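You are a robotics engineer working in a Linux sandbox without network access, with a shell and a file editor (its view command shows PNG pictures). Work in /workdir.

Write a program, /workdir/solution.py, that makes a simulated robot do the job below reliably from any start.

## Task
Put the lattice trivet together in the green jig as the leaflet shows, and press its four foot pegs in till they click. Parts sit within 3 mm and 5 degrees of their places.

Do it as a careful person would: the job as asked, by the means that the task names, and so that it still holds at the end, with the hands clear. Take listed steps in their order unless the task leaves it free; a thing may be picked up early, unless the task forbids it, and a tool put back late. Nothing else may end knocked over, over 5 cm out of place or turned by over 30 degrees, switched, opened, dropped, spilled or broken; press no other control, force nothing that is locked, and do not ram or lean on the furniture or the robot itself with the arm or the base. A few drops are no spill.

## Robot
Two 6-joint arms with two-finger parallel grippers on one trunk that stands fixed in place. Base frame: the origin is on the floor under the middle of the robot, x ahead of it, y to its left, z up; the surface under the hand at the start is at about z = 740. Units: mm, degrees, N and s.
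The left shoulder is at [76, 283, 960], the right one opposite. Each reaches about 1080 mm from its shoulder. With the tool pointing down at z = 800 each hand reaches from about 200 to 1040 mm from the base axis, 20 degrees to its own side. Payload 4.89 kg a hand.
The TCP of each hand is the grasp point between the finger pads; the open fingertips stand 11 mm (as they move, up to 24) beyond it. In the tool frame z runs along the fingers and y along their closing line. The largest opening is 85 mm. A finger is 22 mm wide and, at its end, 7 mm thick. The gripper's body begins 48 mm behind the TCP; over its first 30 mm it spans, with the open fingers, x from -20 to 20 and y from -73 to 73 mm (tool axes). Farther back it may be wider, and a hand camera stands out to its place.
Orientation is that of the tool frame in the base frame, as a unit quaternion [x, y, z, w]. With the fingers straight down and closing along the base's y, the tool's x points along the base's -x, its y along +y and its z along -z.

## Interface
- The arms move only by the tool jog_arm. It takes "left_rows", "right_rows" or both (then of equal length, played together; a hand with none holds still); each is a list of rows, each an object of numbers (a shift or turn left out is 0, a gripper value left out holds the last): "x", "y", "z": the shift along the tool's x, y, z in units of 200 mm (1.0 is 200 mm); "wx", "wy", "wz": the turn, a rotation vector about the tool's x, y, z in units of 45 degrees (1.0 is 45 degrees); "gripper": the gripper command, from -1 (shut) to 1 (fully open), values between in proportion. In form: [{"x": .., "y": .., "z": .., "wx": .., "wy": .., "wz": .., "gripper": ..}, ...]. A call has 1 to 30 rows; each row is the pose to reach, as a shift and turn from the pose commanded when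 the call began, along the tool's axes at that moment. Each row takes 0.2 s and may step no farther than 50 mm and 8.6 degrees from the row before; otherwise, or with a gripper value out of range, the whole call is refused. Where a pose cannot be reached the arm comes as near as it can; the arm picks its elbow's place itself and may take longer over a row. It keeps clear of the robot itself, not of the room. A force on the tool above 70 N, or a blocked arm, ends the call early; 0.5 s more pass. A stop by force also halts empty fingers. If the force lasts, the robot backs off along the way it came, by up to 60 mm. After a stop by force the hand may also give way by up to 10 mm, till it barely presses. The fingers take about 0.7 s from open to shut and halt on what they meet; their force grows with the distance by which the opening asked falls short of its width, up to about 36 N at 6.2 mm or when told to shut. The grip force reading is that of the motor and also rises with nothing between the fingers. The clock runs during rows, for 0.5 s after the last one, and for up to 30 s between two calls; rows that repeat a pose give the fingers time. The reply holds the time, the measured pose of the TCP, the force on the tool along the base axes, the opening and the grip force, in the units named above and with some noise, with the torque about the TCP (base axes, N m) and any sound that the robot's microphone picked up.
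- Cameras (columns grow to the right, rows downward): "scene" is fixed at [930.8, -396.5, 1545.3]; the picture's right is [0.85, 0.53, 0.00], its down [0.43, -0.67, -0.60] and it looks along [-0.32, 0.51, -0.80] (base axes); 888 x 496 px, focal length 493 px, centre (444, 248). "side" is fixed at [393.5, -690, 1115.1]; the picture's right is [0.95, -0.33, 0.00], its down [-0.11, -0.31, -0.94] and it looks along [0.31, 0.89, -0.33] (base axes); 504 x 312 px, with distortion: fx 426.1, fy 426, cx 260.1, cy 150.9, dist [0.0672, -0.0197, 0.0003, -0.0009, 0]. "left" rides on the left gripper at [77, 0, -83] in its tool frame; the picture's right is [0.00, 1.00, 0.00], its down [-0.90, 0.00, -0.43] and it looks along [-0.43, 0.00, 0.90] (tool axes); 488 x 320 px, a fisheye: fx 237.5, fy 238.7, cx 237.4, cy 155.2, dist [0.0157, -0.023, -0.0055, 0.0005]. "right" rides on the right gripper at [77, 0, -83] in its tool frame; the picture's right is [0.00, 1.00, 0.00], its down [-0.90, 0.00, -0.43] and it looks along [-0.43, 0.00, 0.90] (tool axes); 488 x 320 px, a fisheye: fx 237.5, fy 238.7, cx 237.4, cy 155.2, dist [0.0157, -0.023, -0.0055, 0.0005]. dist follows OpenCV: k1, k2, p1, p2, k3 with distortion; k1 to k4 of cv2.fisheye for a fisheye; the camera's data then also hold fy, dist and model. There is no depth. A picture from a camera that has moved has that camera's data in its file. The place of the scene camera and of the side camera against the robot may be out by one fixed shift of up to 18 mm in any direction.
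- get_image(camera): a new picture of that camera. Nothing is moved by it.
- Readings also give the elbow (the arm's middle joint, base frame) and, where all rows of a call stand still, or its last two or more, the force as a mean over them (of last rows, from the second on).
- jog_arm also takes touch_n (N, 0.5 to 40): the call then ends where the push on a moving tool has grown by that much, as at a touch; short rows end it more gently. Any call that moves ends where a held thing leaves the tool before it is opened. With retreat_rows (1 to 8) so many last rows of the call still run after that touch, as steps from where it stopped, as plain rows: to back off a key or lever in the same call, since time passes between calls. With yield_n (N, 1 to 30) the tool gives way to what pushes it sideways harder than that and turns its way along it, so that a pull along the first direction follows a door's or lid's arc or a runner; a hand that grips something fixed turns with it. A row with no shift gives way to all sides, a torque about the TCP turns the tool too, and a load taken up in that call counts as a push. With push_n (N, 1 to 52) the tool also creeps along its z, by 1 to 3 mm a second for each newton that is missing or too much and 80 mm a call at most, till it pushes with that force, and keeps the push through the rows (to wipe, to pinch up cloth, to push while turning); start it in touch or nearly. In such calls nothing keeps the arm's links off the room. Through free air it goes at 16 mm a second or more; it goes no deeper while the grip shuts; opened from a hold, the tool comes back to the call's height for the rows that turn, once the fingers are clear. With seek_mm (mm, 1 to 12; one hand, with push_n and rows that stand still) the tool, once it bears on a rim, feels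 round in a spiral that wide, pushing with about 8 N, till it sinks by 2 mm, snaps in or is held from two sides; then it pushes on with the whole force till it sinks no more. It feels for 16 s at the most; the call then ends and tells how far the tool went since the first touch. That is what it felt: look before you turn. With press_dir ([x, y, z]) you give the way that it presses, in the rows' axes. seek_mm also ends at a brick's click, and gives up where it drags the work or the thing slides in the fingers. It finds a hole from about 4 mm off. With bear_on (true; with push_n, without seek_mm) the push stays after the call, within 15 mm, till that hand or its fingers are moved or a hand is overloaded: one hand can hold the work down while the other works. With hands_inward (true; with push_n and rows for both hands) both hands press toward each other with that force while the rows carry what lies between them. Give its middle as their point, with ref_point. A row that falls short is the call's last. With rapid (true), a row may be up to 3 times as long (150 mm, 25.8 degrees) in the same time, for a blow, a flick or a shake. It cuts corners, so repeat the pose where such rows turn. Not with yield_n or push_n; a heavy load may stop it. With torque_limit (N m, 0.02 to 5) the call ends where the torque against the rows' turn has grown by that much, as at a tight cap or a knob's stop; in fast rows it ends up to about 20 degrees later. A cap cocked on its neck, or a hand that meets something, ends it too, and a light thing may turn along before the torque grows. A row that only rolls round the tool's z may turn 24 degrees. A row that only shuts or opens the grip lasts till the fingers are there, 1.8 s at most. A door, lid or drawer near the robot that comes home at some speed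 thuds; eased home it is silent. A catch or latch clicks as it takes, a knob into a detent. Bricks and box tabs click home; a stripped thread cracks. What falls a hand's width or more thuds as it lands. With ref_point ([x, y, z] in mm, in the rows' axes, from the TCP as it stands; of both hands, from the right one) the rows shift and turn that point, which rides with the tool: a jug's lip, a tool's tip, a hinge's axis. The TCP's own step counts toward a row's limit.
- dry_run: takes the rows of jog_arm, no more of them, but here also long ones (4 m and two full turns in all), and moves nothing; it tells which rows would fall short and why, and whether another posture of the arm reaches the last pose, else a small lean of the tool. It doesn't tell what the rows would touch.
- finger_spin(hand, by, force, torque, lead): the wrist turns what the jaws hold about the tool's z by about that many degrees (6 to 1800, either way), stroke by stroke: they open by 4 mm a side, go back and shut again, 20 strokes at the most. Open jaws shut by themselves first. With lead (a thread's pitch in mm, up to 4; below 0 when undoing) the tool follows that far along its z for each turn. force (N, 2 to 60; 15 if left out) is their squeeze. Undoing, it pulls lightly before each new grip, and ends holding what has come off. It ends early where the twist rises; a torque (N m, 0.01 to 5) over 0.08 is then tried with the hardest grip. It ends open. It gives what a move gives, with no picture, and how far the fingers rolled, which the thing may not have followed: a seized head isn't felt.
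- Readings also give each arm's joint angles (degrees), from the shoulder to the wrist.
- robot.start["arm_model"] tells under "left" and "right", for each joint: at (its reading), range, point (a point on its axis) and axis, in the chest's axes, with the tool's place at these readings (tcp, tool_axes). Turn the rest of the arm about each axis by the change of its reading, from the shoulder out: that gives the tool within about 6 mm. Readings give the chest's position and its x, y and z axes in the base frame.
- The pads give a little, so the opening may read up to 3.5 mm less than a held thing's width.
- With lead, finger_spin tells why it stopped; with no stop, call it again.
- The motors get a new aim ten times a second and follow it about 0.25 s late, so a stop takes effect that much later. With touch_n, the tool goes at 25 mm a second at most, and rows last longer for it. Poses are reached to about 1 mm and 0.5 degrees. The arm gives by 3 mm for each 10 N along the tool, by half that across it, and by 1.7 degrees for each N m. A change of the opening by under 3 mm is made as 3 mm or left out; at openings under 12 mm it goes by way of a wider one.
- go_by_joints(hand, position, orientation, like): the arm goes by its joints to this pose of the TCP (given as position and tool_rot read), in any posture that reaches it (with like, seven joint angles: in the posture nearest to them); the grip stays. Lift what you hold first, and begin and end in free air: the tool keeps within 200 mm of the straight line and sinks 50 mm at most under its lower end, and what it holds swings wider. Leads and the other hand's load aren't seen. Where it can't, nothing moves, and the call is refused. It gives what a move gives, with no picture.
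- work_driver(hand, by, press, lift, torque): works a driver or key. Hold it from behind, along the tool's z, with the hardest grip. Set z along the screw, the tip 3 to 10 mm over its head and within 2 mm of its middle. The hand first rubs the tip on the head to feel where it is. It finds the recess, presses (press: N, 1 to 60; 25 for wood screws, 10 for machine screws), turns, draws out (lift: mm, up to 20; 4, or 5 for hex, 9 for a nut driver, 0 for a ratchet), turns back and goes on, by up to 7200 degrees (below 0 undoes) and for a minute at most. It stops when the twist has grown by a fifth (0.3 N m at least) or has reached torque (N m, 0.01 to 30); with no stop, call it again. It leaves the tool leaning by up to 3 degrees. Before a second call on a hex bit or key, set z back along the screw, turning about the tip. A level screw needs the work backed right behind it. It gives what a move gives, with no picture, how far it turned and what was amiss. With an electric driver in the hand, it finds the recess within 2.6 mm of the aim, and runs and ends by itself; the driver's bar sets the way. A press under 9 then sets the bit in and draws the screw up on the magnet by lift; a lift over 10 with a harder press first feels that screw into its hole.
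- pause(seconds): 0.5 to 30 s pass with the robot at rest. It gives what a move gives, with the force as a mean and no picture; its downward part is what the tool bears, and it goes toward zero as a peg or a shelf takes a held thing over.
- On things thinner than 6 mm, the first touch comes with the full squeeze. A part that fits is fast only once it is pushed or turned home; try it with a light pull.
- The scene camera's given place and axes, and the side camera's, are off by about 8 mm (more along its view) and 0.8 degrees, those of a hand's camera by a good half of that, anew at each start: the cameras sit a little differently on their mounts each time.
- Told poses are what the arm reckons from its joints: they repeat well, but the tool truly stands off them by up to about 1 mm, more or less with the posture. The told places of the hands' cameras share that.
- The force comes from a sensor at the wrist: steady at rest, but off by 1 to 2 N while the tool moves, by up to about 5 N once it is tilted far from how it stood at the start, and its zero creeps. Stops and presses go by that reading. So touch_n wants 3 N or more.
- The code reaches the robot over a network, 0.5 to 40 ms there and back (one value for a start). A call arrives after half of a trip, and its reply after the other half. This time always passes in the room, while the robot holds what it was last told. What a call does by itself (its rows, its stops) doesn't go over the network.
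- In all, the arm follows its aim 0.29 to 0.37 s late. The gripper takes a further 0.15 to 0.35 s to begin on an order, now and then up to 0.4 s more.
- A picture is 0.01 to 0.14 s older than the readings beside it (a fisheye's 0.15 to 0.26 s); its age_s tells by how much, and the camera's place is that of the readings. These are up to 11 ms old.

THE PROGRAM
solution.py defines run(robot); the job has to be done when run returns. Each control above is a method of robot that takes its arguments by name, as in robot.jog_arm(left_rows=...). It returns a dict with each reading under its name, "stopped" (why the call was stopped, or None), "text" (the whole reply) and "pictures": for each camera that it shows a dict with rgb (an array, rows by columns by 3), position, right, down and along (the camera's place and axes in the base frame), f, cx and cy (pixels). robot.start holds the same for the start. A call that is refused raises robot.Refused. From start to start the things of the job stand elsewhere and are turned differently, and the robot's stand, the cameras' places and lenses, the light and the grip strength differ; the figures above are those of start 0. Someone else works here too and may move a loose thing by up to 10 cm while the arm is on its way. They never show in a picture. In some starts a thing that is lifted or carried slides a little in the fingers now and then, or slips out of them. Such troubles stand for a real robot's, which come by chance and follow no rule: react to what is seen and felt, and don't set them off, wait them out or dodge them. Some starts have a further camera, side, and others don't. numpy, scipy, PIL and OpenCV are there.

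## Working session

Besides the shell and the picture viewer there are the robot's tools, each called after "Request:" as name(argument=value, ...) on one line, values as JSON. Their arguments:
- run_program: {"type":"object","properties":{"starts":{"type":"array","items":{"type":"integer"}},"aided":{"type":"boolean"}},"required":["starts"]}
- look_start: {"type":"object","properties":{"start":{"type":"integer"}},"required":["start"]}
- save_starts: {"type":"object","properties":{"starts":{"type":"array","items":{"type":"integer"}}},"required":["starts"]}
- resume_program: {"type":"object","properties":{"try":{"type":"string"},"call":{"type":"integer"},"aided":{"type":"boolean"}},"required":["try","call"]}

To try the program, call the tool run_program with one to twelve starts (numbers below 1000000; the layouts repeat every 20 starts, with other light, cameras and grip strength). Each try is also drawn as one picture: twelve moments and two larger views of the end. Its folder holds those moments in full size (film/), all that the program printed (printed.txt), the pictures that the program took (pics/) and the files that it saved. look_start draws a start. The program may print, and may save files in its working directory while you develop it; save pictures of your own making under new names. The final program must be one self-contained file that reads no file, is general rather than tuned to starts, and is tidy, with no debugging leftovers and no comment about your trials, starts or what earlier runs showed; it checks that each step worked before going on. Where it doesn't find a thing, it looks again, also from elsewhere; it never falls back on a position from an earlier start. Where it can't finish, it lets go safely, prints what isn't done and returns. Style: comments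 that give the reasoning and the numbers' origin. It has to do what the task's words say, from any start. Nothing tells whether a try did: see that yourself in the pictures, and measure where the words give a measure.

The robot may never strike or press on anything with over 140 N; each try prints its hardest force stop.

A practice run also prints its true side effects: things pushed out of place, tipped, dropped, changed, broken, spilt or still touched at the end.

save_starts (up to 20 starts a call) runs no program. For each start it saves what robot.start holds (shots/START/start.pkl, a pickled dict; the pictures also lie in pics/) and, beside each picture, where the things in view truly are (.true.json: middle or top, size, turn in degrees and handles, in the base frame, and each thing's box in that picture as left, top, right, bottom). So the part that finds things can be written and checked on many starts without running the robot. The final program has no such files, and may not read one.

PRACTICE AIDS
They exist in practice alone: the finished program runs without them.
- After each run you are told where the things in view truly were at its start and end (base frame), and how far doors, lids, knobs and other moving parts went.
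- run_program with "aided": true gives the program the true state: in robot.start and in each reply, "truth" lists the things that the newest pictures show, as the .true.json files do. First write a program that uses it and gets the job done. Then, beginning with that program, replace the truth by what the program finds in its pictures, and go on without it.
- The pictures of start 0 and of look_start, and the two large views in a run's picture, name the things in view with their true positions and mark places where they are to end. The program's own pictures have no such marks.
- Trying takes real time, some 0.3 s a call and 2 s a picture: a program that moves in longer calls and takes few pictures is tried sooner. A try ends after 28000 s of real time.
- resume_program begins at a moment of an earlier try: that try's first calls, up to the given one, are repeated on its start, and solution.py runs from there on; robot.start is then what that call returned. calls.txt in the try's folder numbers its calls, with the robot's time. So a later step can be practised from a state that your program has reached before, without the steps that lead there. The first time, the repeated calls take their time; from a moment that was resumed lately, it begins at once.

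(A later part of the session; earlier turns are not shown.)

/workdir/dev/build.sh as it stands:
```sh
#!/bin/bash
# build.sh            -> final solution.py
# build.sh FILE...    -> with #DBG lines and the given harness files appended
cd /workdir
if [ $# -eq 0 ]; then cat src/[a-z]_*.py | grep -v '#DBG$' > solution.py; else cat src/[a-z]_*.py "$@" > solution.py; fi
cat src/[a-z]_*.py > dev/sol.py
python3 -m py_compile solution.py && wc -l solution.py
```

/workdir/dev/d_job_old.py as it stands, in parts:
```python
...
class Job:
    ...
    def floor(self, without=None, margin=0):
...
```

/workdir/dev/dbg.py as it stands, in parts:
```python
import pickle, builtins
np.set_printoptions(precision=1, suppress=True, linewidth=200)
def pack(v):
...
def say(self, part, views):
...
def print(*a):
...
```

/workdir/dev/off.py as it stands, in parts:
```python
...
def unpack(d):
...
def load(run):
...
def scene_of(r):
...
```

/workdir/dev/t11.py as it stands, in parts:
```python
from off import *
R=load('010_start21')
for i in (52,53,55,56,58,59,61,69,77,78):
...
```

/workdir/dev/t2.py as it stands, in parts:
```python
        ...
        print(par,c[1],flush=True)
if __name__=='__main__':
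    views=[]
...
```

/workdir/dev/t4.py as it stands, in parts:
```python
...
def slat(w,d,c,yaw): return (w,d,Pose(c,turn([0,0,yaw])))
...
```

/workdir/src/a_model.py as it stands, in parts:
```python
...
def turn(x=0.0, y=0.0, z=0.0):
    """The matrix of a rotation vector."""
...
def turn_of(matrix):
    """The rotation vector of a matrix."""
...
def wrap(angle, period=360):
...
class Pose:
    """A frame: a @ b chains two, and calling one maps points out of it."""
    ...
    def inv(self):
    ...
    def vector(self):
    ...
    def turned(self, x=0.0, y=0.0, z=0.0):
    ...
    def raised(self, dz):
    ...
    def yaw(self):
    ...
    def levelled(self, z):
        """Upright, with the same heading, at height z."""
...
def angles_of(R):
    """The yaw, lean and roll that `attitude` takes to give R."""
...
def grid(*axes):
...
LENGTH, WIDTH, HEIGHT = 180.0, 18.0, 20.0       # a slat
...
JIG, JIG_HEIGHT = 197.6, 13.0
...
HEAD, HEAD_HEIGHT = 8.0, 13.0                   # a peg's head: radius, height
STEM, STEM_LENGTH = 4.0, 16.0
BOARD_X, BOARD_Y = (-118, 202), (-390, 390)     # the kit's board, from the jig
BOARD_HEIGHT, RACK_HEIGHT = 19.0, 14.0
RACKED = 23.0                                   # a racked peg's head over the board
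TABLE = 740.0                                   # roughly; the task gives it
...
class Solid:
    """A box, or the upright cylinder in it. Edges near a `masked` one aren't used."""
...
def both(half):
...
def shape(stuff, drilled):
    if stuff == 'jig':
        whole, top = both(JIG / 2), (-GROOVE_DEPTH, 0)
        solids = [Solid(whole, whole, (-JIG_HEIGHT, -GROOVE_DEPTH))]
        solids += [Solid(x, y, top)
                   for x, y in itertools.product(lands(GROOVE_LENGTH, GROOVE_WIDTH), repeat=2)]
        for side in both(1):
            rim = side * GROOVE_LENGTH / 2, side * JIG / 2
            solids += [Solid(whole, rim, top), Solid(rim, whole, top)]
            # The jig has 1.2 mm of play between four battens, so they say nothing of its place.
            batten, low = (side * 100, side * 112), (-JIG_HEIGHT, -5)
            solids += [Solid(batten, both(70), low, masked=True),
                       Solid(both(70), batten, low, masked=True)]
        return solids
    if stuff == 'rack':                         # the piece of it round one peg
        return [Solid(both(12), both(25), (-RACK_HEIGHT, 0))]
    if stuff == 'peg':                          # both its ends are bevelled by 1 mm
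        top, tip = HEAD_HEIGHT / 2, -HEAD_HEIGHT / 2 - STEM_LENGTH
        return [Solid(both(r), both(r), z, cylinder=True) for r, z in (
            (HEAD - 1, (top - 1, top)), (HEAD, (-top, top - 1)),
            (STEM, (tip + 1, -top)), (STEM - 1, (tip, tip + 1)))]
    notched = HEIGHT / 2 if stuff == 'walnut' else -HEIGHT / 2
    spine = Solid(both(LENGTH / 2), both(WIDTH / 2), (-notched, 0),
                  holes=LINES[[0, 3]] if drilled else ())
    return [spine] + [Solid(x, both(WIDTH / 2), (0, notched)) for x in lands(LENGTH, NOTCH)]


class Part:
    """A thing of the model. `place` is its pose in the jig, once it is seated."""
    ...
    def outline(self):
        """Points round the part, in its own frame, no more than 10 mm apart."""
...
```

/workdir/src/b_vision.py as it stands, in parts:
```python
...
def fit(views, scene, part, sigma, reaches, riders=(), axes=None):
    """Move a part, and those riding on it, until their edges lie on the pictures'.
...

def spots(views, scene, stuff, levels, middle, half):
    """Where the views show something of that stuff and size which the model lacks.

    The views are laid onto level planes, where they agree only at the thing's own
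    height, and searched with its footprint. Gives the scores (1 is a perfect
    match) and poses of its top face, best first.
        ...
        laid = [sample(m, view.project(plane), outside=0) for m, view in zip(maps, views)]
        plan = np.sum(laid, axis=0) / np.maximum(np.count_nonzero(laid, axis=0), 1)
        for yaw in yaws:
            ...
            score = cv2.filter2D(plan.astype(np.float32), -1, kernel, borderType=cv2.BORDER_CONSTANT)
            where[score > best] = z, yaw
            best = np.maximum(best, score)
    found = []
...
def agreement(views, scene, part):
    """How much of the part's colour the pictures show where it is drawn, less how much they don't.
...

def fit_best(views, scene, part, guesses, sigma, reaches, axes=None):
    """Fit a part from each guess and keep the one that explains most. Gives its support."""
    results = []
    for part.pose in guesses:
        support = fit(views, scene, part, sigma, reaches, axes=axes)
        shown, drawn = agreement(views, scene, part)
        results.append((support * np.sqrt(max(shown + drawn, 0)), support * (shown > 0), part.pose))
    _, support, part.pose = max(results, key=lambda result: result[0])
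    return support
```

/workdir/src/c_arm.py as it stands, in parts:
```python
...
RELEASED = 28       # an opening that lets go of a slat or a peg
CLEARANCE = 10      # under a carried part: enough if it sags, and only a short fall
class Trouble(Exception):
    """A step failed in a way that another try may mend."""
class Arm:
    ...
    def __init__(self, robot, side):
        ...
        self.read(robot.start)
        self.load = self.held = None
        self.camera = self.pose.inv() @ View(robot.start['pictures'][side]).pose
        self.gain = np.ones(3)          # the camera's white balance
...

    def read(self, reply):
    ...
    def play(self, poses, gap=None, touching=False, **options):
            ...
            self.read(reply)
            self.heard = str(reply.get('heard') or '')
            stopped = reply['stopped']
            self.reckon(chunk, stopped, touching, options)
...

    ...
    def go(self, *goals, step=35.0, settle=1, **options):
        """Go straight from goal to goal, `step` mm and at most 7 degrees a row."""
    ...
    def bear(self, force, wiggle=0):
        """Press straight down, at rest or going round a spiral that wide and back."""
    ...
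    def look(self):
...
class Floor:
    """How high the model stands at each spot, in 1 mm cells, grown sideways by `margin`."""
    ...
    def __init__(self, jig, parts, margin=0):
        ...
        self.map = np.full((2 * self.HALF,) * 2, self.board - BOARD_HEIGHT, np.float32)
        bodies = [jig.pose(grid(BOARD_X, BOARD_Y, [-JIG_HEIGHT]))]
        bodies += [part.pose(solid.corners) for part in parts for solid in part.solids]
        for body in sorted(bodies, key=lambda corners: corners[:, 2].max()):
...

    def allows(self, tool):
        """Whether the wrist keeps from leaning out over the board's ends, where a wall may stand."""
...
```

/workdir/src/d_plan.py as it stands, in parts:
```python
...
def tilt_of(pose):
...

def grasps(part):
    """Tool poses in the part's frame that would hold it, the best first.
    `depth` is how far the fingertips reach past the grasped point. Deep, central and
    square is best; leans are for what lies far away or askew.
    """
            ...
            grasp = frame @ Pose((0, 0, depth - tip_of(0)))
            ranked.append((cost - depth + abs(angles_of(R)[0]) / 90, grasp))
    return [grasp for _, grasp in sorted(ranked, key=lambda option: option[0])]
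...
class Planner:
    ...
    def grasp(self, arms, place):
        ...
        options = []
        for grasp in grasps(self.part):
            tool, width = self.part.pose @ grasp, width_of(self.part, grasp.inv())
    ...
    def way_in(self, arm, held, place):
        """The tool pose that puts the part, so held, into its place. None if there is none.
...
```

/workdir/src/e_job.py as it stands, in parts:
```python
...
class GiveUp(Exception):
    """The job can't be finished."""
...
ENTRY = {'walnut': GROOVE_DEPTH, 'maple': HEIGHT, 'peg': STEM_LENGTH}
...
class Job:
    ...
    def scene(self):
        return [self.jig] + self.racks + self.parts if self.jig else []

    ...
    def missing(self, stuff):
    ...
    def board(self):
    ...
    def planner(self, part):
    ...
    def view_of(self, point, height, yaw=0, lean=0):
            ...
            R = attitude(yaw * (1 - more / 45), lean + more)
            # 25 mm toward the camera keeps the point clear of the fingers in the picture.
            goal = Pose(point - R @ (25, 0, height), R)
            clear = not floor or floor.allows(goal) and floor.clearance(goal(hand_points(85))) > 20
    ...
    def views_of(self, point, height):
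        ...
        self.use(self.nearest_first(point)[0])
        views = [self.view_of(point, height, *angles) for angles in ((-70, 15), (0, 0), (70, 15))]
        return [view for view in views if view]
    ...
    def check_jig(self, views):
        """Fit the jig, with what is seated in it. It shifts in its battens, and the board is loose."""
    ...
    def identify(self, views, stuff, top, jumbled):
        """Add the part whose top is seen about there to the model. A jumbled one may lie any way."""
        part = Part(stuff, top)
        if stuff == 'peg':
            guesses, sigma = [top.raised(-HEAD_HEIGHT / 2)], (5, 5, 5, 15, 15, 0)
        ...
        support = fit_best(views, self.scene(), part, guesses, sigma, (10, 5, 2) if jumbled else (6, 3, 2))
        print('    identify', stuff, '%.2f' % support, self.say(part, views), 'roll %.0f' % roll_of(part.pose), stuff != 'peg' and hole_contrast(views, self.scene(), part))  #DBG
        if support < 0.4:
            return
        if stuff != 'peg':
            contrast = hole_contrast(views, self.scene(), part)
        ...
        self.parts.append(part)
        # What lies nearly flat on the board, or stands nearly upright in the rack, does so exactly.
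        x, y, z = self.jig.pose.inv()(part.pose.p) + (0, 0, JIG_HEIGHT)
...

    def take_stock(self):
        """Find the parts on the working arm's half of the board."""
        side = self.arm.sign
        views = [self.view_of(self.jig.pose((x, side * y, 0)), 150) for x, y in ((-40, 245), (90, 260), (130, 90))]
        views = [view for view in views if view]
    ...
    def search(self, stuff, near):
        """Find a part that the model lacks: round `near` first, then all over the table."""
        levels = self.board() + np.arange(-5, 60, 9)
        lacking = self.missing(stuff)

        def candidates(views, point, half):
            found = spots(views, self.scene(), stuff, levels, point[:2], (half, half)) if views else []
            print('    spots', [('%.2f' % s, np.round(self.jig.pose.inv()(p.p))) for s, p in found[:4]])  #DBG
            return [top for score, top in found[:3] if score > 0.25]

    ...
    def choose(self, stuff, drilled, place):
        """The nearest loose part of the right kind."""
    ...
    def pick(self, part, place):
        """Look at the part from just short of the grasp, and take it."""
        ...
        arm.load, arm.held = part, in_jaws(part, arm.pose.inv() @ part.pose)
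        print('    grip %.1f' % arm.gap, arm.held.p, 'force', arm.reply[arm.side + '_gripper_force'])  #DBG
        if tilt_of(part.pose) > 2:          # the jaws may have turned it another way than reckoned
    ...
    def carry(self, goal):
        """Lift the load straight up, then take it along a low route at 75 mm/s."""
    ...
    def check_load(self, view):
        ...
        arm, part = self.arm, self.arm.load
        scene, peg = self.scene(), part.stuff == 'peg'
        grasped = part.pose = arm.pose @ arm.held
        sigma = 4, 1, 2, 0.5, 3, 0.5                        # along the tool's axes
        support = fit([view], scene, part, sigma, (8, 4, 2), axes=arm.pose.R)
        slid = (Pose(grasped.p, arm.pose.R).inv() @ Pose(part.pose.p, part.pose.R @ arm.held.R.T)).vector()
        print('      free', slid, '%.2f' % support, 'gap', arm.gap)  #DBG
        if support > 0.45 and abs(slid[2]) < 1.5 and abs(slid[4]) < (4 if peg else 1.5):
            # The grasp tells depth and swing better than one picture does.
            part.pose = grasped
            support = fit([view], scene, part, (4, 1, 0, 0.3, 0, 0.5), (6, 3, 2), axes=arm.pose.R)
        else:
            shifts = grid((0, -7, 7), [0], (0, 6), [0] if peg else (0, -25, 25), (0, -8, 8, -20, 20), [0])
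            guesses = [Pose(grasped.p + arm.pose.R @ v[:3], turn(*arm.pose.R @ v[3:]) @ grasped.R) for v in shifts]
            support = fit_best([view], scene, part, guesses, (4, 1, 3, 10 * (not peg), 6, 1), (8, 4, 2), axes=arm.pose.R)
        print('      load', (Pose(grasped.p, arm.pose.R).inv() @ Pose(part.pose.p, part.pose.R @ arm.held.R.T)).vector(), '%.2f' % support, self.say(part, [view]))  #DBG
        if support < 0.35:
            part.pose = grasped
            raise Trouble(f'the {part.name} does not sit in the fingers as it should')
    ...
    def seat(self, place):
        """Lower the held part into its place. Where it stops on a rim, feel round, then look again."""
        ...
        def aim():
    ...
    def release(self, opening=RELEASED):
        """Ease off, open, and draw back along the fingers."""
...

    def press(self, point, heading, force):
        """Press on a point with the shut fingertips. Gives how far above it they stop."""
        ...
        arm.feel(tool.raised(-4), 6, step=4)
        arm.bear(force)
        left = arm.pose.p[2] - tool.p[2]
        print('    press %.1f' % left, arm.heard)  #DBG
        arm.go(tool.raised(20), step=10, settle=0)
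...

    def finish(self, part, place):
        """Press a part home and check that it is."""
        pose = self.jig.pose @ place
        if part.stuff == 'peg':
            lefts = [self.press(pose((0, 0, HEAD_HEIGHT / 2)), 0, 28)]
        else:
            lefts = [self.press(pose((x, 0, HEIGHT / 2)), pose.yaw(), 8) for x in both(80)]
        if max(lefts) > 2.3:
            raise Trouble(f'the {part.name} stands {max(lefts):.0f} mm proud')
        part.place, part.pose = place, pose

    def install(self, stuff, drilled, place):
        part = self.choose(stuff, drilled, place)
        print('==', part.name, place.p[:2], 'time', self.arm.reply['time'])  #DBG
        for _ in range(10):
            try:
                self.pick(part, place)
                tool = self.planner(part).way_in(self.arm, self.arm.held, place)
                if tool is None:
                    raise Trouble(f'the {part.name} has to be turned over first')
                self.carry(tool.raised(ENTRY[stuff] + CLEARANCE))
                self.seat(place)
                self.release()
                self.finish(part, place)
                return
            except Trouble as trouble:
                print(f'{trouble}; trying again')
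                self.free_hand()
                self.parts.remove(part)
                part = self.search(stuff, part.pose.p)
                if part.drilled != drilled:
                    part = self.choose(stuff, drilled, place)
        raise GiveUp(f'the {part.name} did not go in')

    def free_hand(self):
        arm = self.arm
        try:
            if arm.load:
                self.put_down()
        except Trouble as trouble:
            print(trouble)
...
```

View /tmp/a.png

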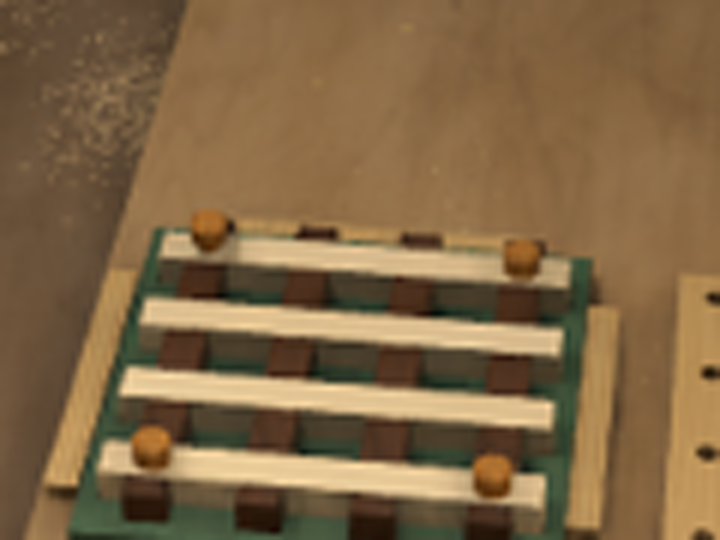

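```bash
cd /workdir; python3 - <<'EOF'
def sub(f, *pairs):
    s=open(f).read()
    for a,b in zip(pairs[::2],pairs[1::2]):
        assert s.count(a)==1,(f,a,s.count(a)); s=s.replace(a,b)
    open(f,'w').write(s)
open('dev/ed.py','w').write('''def sub(f, *pairs):
    f='/workdir/src/'+f; s=open(f).read()
    for a,b in zip(pairs[::2],pairs[1::2]):
        if isinstance(a,tuple):
            assert s.count(a[0])==1,(f,a,s.count(a[0])); i=s.index(a[0]); j=s.index(a[1],i) if a[1] else len(s); s=s[:i]+b+s[j:]
        else:
            assert s.count(a)==1,(f,a,s.count(a)); s=s.replace(a,b)
    open(f,'w').write(s)
''')
EOF
cd dev; python3 - <<'EOF'
from ed import sub
sub('a_model.py','RACKED = 23.0','RACKED = 22.5')
sub('b_vision.py',
"def spots(views, scene, stuff, levels, middle, half):","def spots(views, scene, stuff, levels, middle, half, floor=None):",
'''    height, and searched with its footprint. Gives''','''    height, and searched with its footprint. Things look larger on lower planes, so
    with a `floor` those too low to lie on it are left out. Gives''',
'''        plan = np.sum(laid''','''        possible = floor is None or floor(plane) < z - 0.7 * size[1]
        plan = np.sum(laid''',
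'''            where[score > best] = z, yaw
            best = np.maximum(best, score)''','''            better = (score > best) & possible
            best[better], where[better] = score[better], (z, yaw)''',
('def fit_best(',None),'''def fit_best(views, scene, part, guesses, sigma, reaches, axes=None):
    """Fit a part from each guess (a weight and a pose), keep the best, and give its support."""
    results = []
    for weight, part.pose in guesses:
        support = fit(views, scene, part, sigma, reaches, axes=axes)
        shown, drawn = agreement(views, scene, part)
        results.append((weight * support * np.sqrt(shown + 2 * drawn), support, part.pose))
    _, support, part.pose = max(results, key=lambda result: result[0])
    return support
''')
sub('c_arm.py',
"        self.load = self.held = None\n","        self.load = self.held = self.plumb = None\n        self.clicked = False\n",
"            self.heard = str(reply.get('heard') or '')\n","            self.clicked |= 'snap' in str(reply.get('heard'))\n            self.heard = reply.get('heard') or ''; self.heard and print('      heard', self.heard)  #DBG\n",
'''    def allows(self''','''    def bear(self, slat, pose):
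        """The pose in which a slat let down here would lie: on its two highest supports."""
        points = slat.outline()
        heights = (self(pose(points)) - pose(points)[:, 2]).reshape(-1, 4).max(1)
        x = points[::4, 0]
        slopes = (heights[x > 0] - heights[x < 0, None]) / (x[x > 0] - x[x < 0, None])
        middles = heights[x > 0] - slopes * x[x > 0]
        pitch = np.degrees(np.arctan(slopes.flat[middles.argmax()]))
        return Pose(pose.p, turn(*np.cross(pose.R[:, 0], (0, 0, pitch))) @ pose.R).raised(middles.max())

    def allows(self''')
sub('d_plan.py',
"def grasps(part):","def grasps(part, yaw):",
'''    square is best; leans are for what lies far away or askew.''','''    square is best, with little turning from `yaw`; leans are for what lies far away or askew.''',
"            ranked.append((cost - depth + abs(angles_of(R)[0]) / 90, grasp))","            turning = abs(angles_of(R)[0]) / 90 + abs(angles_of(R)[0] - yaw) / 400\n            ranked.append((cost - depth + turning, grasp))",
"for grasp in grasps(self.part):","for grasp in grasps(self.part, angles_of(arms[0].aim.R)[0]):")
sub('e_job.py',
'''            # 25 mm toward the camera keeps the point clear of the fingers in the picture.
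            goal = Pose(point - R @ (25, 0, height), R)''','''            eye, along = self.arm.camera.p, self.arm.camera.R[:, 2]
            goal = Pose(point - R @ (eye + along * (height - eye[2]) / along[2]), R)''',
"((-70, 15), (0, 0), (70, 15))","((-110, 10), (0, 10), (110, 10))",
"for x, y in ((-40, 245), (90, 260), (130, 90))","for x, y in ((-10, 245), (120, 260), (160, 80))",
("        part = Part(stuff, top)\n","        print('    identify'"),'''        part, floor = Part(stuff, top), Floor(self.jig, self.scene())
        if stuff == 'peg':
            guesses, sigma = [(1, top.raised(-HEAD_HEIGHT / 2))], (5, 5, 5, 15, 15, 0)
            if jumbled:
                guesses += [(1, top.raised(-3).turned(x=180))] + [
                    (1, top.raised(-3).turned(z=heading).turned(x=tilt))
                    for tilt in (90, 50, 120) for heading in range(0, 360, 30)]
        else:
            # A slat seldom turns right over, so that needs the better fit.
            guesses, sigma = [(1 - abs(roll) / 1500, top.raised(-HEIGHT / 2).turned(x=roll))
                              for roll in range(-180, 180, 45 if jumbled else 90)], (8, 6, 6, 15, 5, 4)
            if jumbled:
                guesses += [(weight, floor.bear(part, pose)) for weight, pose in guesses]
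        support = fit_best(views, self.scene(), part, guesses, sigma, (10, 5, 2) if jumbled else (6, 3, 2))
''',
"        if support < 0.4:\n            return\n","        if support < 0.4 or agreement(views, self.scene(), part)[0] <= 0:\n            return\n",
("        # What lies nearly flat on the board","    def take_stock"),'''        self.square_up(part, floor)

    def square_up(self, part, floor):
        """What stands nearly upright in the rack, or lies nearly flat, does so exactly."""
        pose, ground = part.pose, floor(part.pose.p) + self.board() - floor.board
        height, tilt = pose.p[2] - ground, tilt_of(pose)
        if ground > self.board() + 1:
            return
        if part.stuff != 'peg':
            if tilt < 15 and abs(pose.R[2, 0]) < 0.02 and abs(height - HEIGHT / 2) < 3:
                part.pose = pose.levelled(ground + HEIGHT / 2)
        elif tilt < 20 and abs(height - RACKED) < 4:
            part.pose = pose.levelled(ground + RACKED)
            self.racks.append(Part('rack', Pose((*pose.p[:2], ground + RACK_HEIGHT), self.jig.pose.R)))
        elif abs(tilt - 90) < 12 and abs(height - HEAD) < 3:
            heading = np.degrees(np.arctan2(pose.R[1, 2], pose.R[0, 2]))
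            part.pose = Pose((*pose.p[:2], ground + HEAD), turn(z=heading) @ turn(y=90))

''',
"levels = self.board() + np.arange(-5, 60, 9)\n        lacking = self.missing(stuff)","levels = self.board() + np.arange(-7, 56, 6.2)\n        lacking, floor = self.missing(stuff), Floor(self.jig, self.scene())",
"(half, half)) if views","(half, half), floor) if views",
'''        print('    grip %.1f' ''','''        up = arm.pose.R[2]
        arm.plumb = turn(y=np.degrees(np.arctan2(up[0], up[2])))
        print('    grip %.1f' ''',
("        scene, peg = self.scene(), part.stuff == 'peg'","        print('      load'"),'''        scene, peg = self.scene(), part.stuff == 'peg'
        grasped = part.pose = arm.pose @ arm.held
        axes = arm.pose.R @ arm.plumb       # y across the jaws, z upright when the part was taken
        support = fit([view], scene, part, (3, 1, 2, 0.5, 4, 0.5), (4, 2) if peg else (8, 4, 2), axes=axes)
        sunk, swung = (part.pose.p - grasped.p) @ axes[:, 2], turn_of(part.pose.R @ grasped.R.T) @ axes[:, 1]
        print('      free', (part.pose.p - grasped.p) @ axes, '%.1f %.2f' % (swung, support), 'gap', arm.gap)  #DBG
        if support < 0.45:
            shifts = grid((0, -6, 6), [0], (0, -5), [0] if peg else (0, -25, 25), (0, -8, 8, -20, 20), [0])
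            guesses = [(1 - np.abs(v) @ np.full(6, 0.004), Pose(grasped.p + axes @ v[:3], turn(*axes @ v[3:]) @ grasped.R))
                       for v in shifts]
            support = fit_best([view], scene, part, guesses, (4, 1, 3, 10 * (not peg), 6, 1), (8, 4, 2), axes=axes)
        elif abs(sunk) < 1.5 and abs(swung) < (5 if peg else 1.5):
            # The grasp tells depth and swing better than one picture does.
            part.pose = grasped
            support = fit([view], scene, part, (3, 1, 0.3 * peg, 0.3, 0, 0.5), (4, 2) if peg else (8, 4, 2), axes=axes)
''',
"        print('      load', (Pose(grasped.p, arm.pose.R).inv() @ Pose(part.pose.p, part.pose.R @ arm.held.R.T)).vector(), '%.2f' % support","        print('      load', (part.pose.p - grasped.p) @ axes, turn_of(part.pose.R @ grasped.R.T) @ axes, '%.2f' % support",
"if support < 0.35:\n            part.pose = grasped","if support < 0.3:\n            part.pose = grasped",
"def press(self, point, heading, force):","def press(self, point, heading, force, wiggle=0):",
"        arm.bear(force)\n        left = arm.pose.p[2] - tool.p[2]\n        print('    press %.1f' % left, arm.heard)","        arm.bear(force, wiggle)\n        left = arm.pose.p[2] - tool.p[2]\n        print('    press %.1f' % left, arm.gap, arm.reply[arm.side + '_contact_force'], arm.reply['stopped'])",
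("    def finish(","    def free_hand"),'''    def finish(self, part, place):
        """Press a part home and check that it is."""
        pose = self.jig.pose @ place
        if part.stuff == 'peg':
            # A peg clicks at 15 to 20 N. The fingers give by 2 mm under that.
            for force, wiggle in ((28, 0), (20, 2), (40, 0)):
                proud = self.press(pose((0, 0, HEAD_HEIGHT / 2)), 0, force, wiggle) + 2
                if self.arm.clicked:
                    break
            self.arm.go(self.arm.aim, gap=RELEASED + 20, settle=2)
            views, part.pose = [self.look()], pose
            self.check_jig(views)
            pose = self.jig.pose @ place
            support = fit_best(views, self.scene(), part, [(1, pose.raised(dz)) for dz in (0, 4, 8)], (0.5, 0.5, 2, 1, 1, 0), (4, 2))
            print('    peg after', part.pose.p - pose.p, '%.2f' % support, self.say(part, views))  #DBG
            if not self.arm.clicked:
                proud = max(proud, part.pose.p[2] - pose.p[2])
        else:
            proud = max((self.press(pose((x, 0, HEIGHT / 2)), pose.yaw(), 8) for x in both(80)), key=abs)
        if abs(proud) > 2.3:
            raise Trouble(f'the {part.name} is {proud:.0f} mm off its seat')
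        part.place, part.pose = place, pose

    def is_started(self, part, place):
        """Whether a part lies so well on its place that a press may bring it home."""
        off = (self.jig.pose @ place).inv() @ part.pose
        if part.stuff == 'peg':
            return np.hypot(*off((0, 0, -STEM_LENGTH))[:2]) < 4 and tilt_of(off) < 15 and off.p[2] < 14
        return np.hypot(*off.p[:2]) < 2.5 and abs(wrap(off.yaw(), 180)) < 1.5 and tilt_of(off) < 8 and off.p[2] < 4

    def bring(self, part, place):
        """Take a loose part and put it into its place."""
        self.pick(part, place)
        self.arm.clicked = False
        tool = self.planner(part).way_in(self.arm, self.arm.held, place)
        if tool is None:
            raise Trouble(f'the {part.name} has to be laid down and taken anew')
        self.carry(tool.raised(ENTRY[part.stuff] + CLEARANCE))
        self.seat(place)
        self.release()

    def install(self, stuff, drilled, place):
        part, started = self.choose(stuff, drilled, place), False
        print('==', part.name, place.p[:2], 'time', self.arm.reply['time'])  #DBG
        for _ in range(10):
            try:
                if not started:
                    self.bring(part, place)
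                self.finish(part, place)
                return
            except Trouble as trouble:
                print(f'{trouble}; trying again')
                self.free_hand()
                self.parts.remove(part)
                part = self.search(stuff, part.pose.p)
                if part.drilled != drilled:
                    part = self.choose(stuff, drilled, place)
                started = not started and self.is_started(part, place)
        raise GiveUp(f'the {part.name} did not go in')

''')
EOF
cd ..; dev/build.sh dev/dbg.py; cd dev; cat > t12.py <<'EOF'
from off import *
import builtins
exec(open('dbg.py').read().split('LOG =')[0].replace('precision=1','precision=1'))
sol.print=print
def job_of(r):
    j=Job.__new__(Job); S=scene_of(r); j.jig=S[0]; j.racks=[p for p in S if p.stuff=='rack']; j.parts=[p for p in S[1:] if p.stuff!='rack']
    class A: level=r['level']
    j.arm=A; return j
def redo(R,ids,stuff,half=200):
    j=job_of(R[ids[0]]); V=[unpack(R[i]['view']) for i in ids]; floor=Floor(j.jig,j.scene()); t=time.time()
    c=np.mean([v.pose((0,0,200)) for v in V],0)
    S=spots(V,j.scene(),stuff,j.board()+np.arange(-7,56,6.2),c[:2],(half,half),floor); print(ids,[('%.2f'%s,np.round(j.jig.pose.inv()(p.p))) for s,p in S[:3]],'%.1fs'%(time.time()-t))
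    j.identify(V,stuff,S[0][1],True); print('      %.1fs'%(time.time()-t)); return j,V
if __name__=='__main__':
    R=load('010_start22')
    for i in (24,27,30,45,48,51,54): redo(R,[i,i+1,i+2],'walnut')
    R=load('010_start21')
    redo(R,[18,19,20],'walnut')
    for i in (62,65,70,73): redo(R,[i,i+1,i+2],'peg')
EOF
python3 t12.py
```

```text
1520 solution.py
[24, 25, 26] [('0.81', array([-48., 192.,   4.])), ('0.22', array([ 94., 245.,   4.])), ('0.21', array([-103.,   -4.,   17.]))] 2.5s
    identify walnut 0.96 @[-48. 191.   1.] tilt 4 err [-0.2 -0.2 -0.8] tt 3 roll -2 3.747180377788414e-05
      5.4s
[27, 28, 29] [('0.78', array([-49., 191.,   4.])), ('0.23', array([ 95., 248.,   4.])), ('0.16', array([-102.,   13.,   35.]))] 3.1s
    identify walnut 0.94 @[-48. 191.   1.] tilt 3 err [-0.4 -0.2 -0.6] tt 3 roll -1 -0.04716263584184054
      6.5s
[30, 31, 32] [('0.79', array([-49., 192.,   4.])), ('0.23', array([ 95., 244.,   4.])), ('0.16', array([-103.,    6.,   23.]))] 2.4s
    identify walnut 0.93 @[-48. 191.   1.] tilt 3 err [-0.2 -0.3 -0.7] tt 3 roll -0 -0.06704317331107347
      6.0s
[45, 46, 47] [('0.74', array([-128.,  267.,  -15.])), ('0.23', array([ 78., 248.,  17.])), ('0.17', array([-18., 116.,   4.]))] 3.3s
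    identify walnut 0.92 @[-128.  267.  -24.] tilt 1 err [-0.1 -0.  -0.9] tt 0 roll -1 -0.0516525531675045
      6.3s
[48, 49, 50] [('0.90', array([-130.,  267.,  -15.])), ('0.23', array([ 60., 250.,  23.])), ('0.22', array([ 32., 251.,  42.]))] 3.4s
    identify walnut 0.73 @[-128.  267.  -24.] tilt 2 err [ 0.4 -0.1 -0.9] tt 0 roll 2 -0.07712951040572982
      6.5s
[51, 52, 53] [('0.90', array([-130.,  267.,  -15.])), ('0.25', array([ 64., 249.,  23.])), ('0.24', array([ 40., 251.,  42.]))] 2.2s
    identify walnut 0.87 @[-128.  267.  -21.] tilt 173 err [-0.3  0.4  1.9] tt 0 roll -173 None
      4.2s
[54, 55, 56] [('0.89', array([-130.,  267.,  -15.])), ('0.24', array([ 64., 250.,  23.])), ('0.23', array([ 40., 252.,  42.]))] 2.2s
    identify walnut 0.89 @[-127.  269.  -25.] tilt 174 err [ 0.7  1.9 -2.3] tt 0 roll -174 None
      4.3s
[18, 19, 20] [('0.84', array([-20., 298.,   5.])), ('0.22', array([ 91., 246.,  11.])), ('0.21', array([-18., 440., -13.]))] 3.2s
    identify walnut 0.96 @[-18. 298.  -3.] tilt 1 err [0.7 0.5 0.1] tt 0 roll 1 0.8431466134222423
      5.6s
[62, 63, 64] [('0.66', array([-104., -229.,   -1.])), ('0.27', array([-116., -103.,   42.])), ('0.27', array([ -70., -108.,    5.]))] 0.2s
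    identify peg 0.65 @[-103. -235.   -5.] tilt 94 err [-0.5 -1.  -0.6] tt 90 roll 94 False
      2.6s
[65, 66, 67] [('0.66', array([-103., -227.,   -1.])), ('0.29', array([-121., -117.,   42.])), ('0.28', array([-59., -53.,  11.]))] 0.3s
    identify peg 0.60 @[-103. -235.   -5.] tilt 93 err [-0.4 -0.7 -0.6] tt 90 roll 93 False
      3.0s
[70, 71, 72] [('0.68', array([   2., -199.,   -2.])), ('0.28', array([ -64., -111.,    5.])), ('0.27', array([  60., -109.,    5.]))] 0.3s
    identify peg 0.59 @[   2. -191.   -6.] tilt 94 err [-0.5  0.1 -0.6] tt 90 roll 94 False
      2.5s
[73, 74, 75] [('0.67', array([   1., -199.,   -2.])), ('0.28', array([ -55., -121.,   23.])), ('0.26', array([-105.,  -83.,   -2.]))] 0.4s
    identify peg 0.65 @[   2. -191.   -5.] tilt 91 err [-0.3 -0.3  0.6] tt 90 roll 91 False
      3.9s
```

```bash
cd /workdir/dev; python3 - <<'EOF'
from ed import sub
sub('a_model.py',"    if stuff == 'rack': ","""    if stuff == 'board':                        # in the jig's frame
        return [Solid(BOARD_X, BOARD_Y, (-JIG_HEIGHT - BOARD_HEIGHT, -JIG_HEIGHT))]
    if stuff == 'rack': """)
sub('c_arm.py',"""        bodies = [jig.pose(grid(BOARD_X, BOARD_Y, [-JIG_HEIGHT]))]
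        bodies += [""","        bodies = [")
sub('e_job.py',"return [self.jig] + self.racks + self.parts if self.jig else []","return [self.jig, Part('board', self.jig.pose)] + self.racks + self.parts if self.jig else []",
"if score > 0.25]","if score > 0.3]")
EOF
sed -i "s/for p in S\[1:\] if p.stuff!='rack'/for p in S[1:] if p.stuff not in ('rack','board')/" t12.py; cd ..; dev/build.sh dev/dbg.py; cd dev; python3 t12.py | sed -n 10,21p
```

```text
1521 solution.py
[45, 46, 47] [('0.74', array([-128.,  267.,  -15.])), ('0.23', array([ 78., 248.,  17.])), ('0.17', array([-18., 116.,   4.]))] 2.3s
    identify walnut 0.91 @[-128.  267.  -24.] tilt 0 err [ 0. -0. -1.] tt 0 roll -0 -0.04944179944126352
      4.4s
[48, 49, 50] [('0.90', array([-130.,  267.,  -15.])), ('0.23', array([ 60., 250.,  23.])), ('0.22', array([ 32., 251.,  42.]))] 2.3s
    identify walnut 0.86 @[-128.  267.  -24.] tilt 3 err [-0.  -0.1 -0.7] tt 0 roll 3 -0.08150534951052092
      4.9s
[51, 52, 53] [('0.90', array([-130.,  267.,  -15.])), ('0.25', array([ 64., 249.,  23.])), ('0.24', array([ 40., 251.,  42.]))] 2.3s
    identify walnut 0.86 @[-128.  267.  -24.] tilt 3 err [-0.2 -0.  -1.3] tt 0 roll 3 -0.07590493216316548
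      4.6s
[54, 55, 56] [('0.89', array([-130.,  267.,  -15.])), ('0.24', array([ 64., 250.,  23.])), ('0.23', array([ 40., 252.,  42.]))] 2.6s
    identify walnut 0.91 @[-128.  267.  -24.] tilt 2 err [ 0.1 -0.  -1.3] tt 0 roll 2 -0.07009810778034117
      6.0s
```

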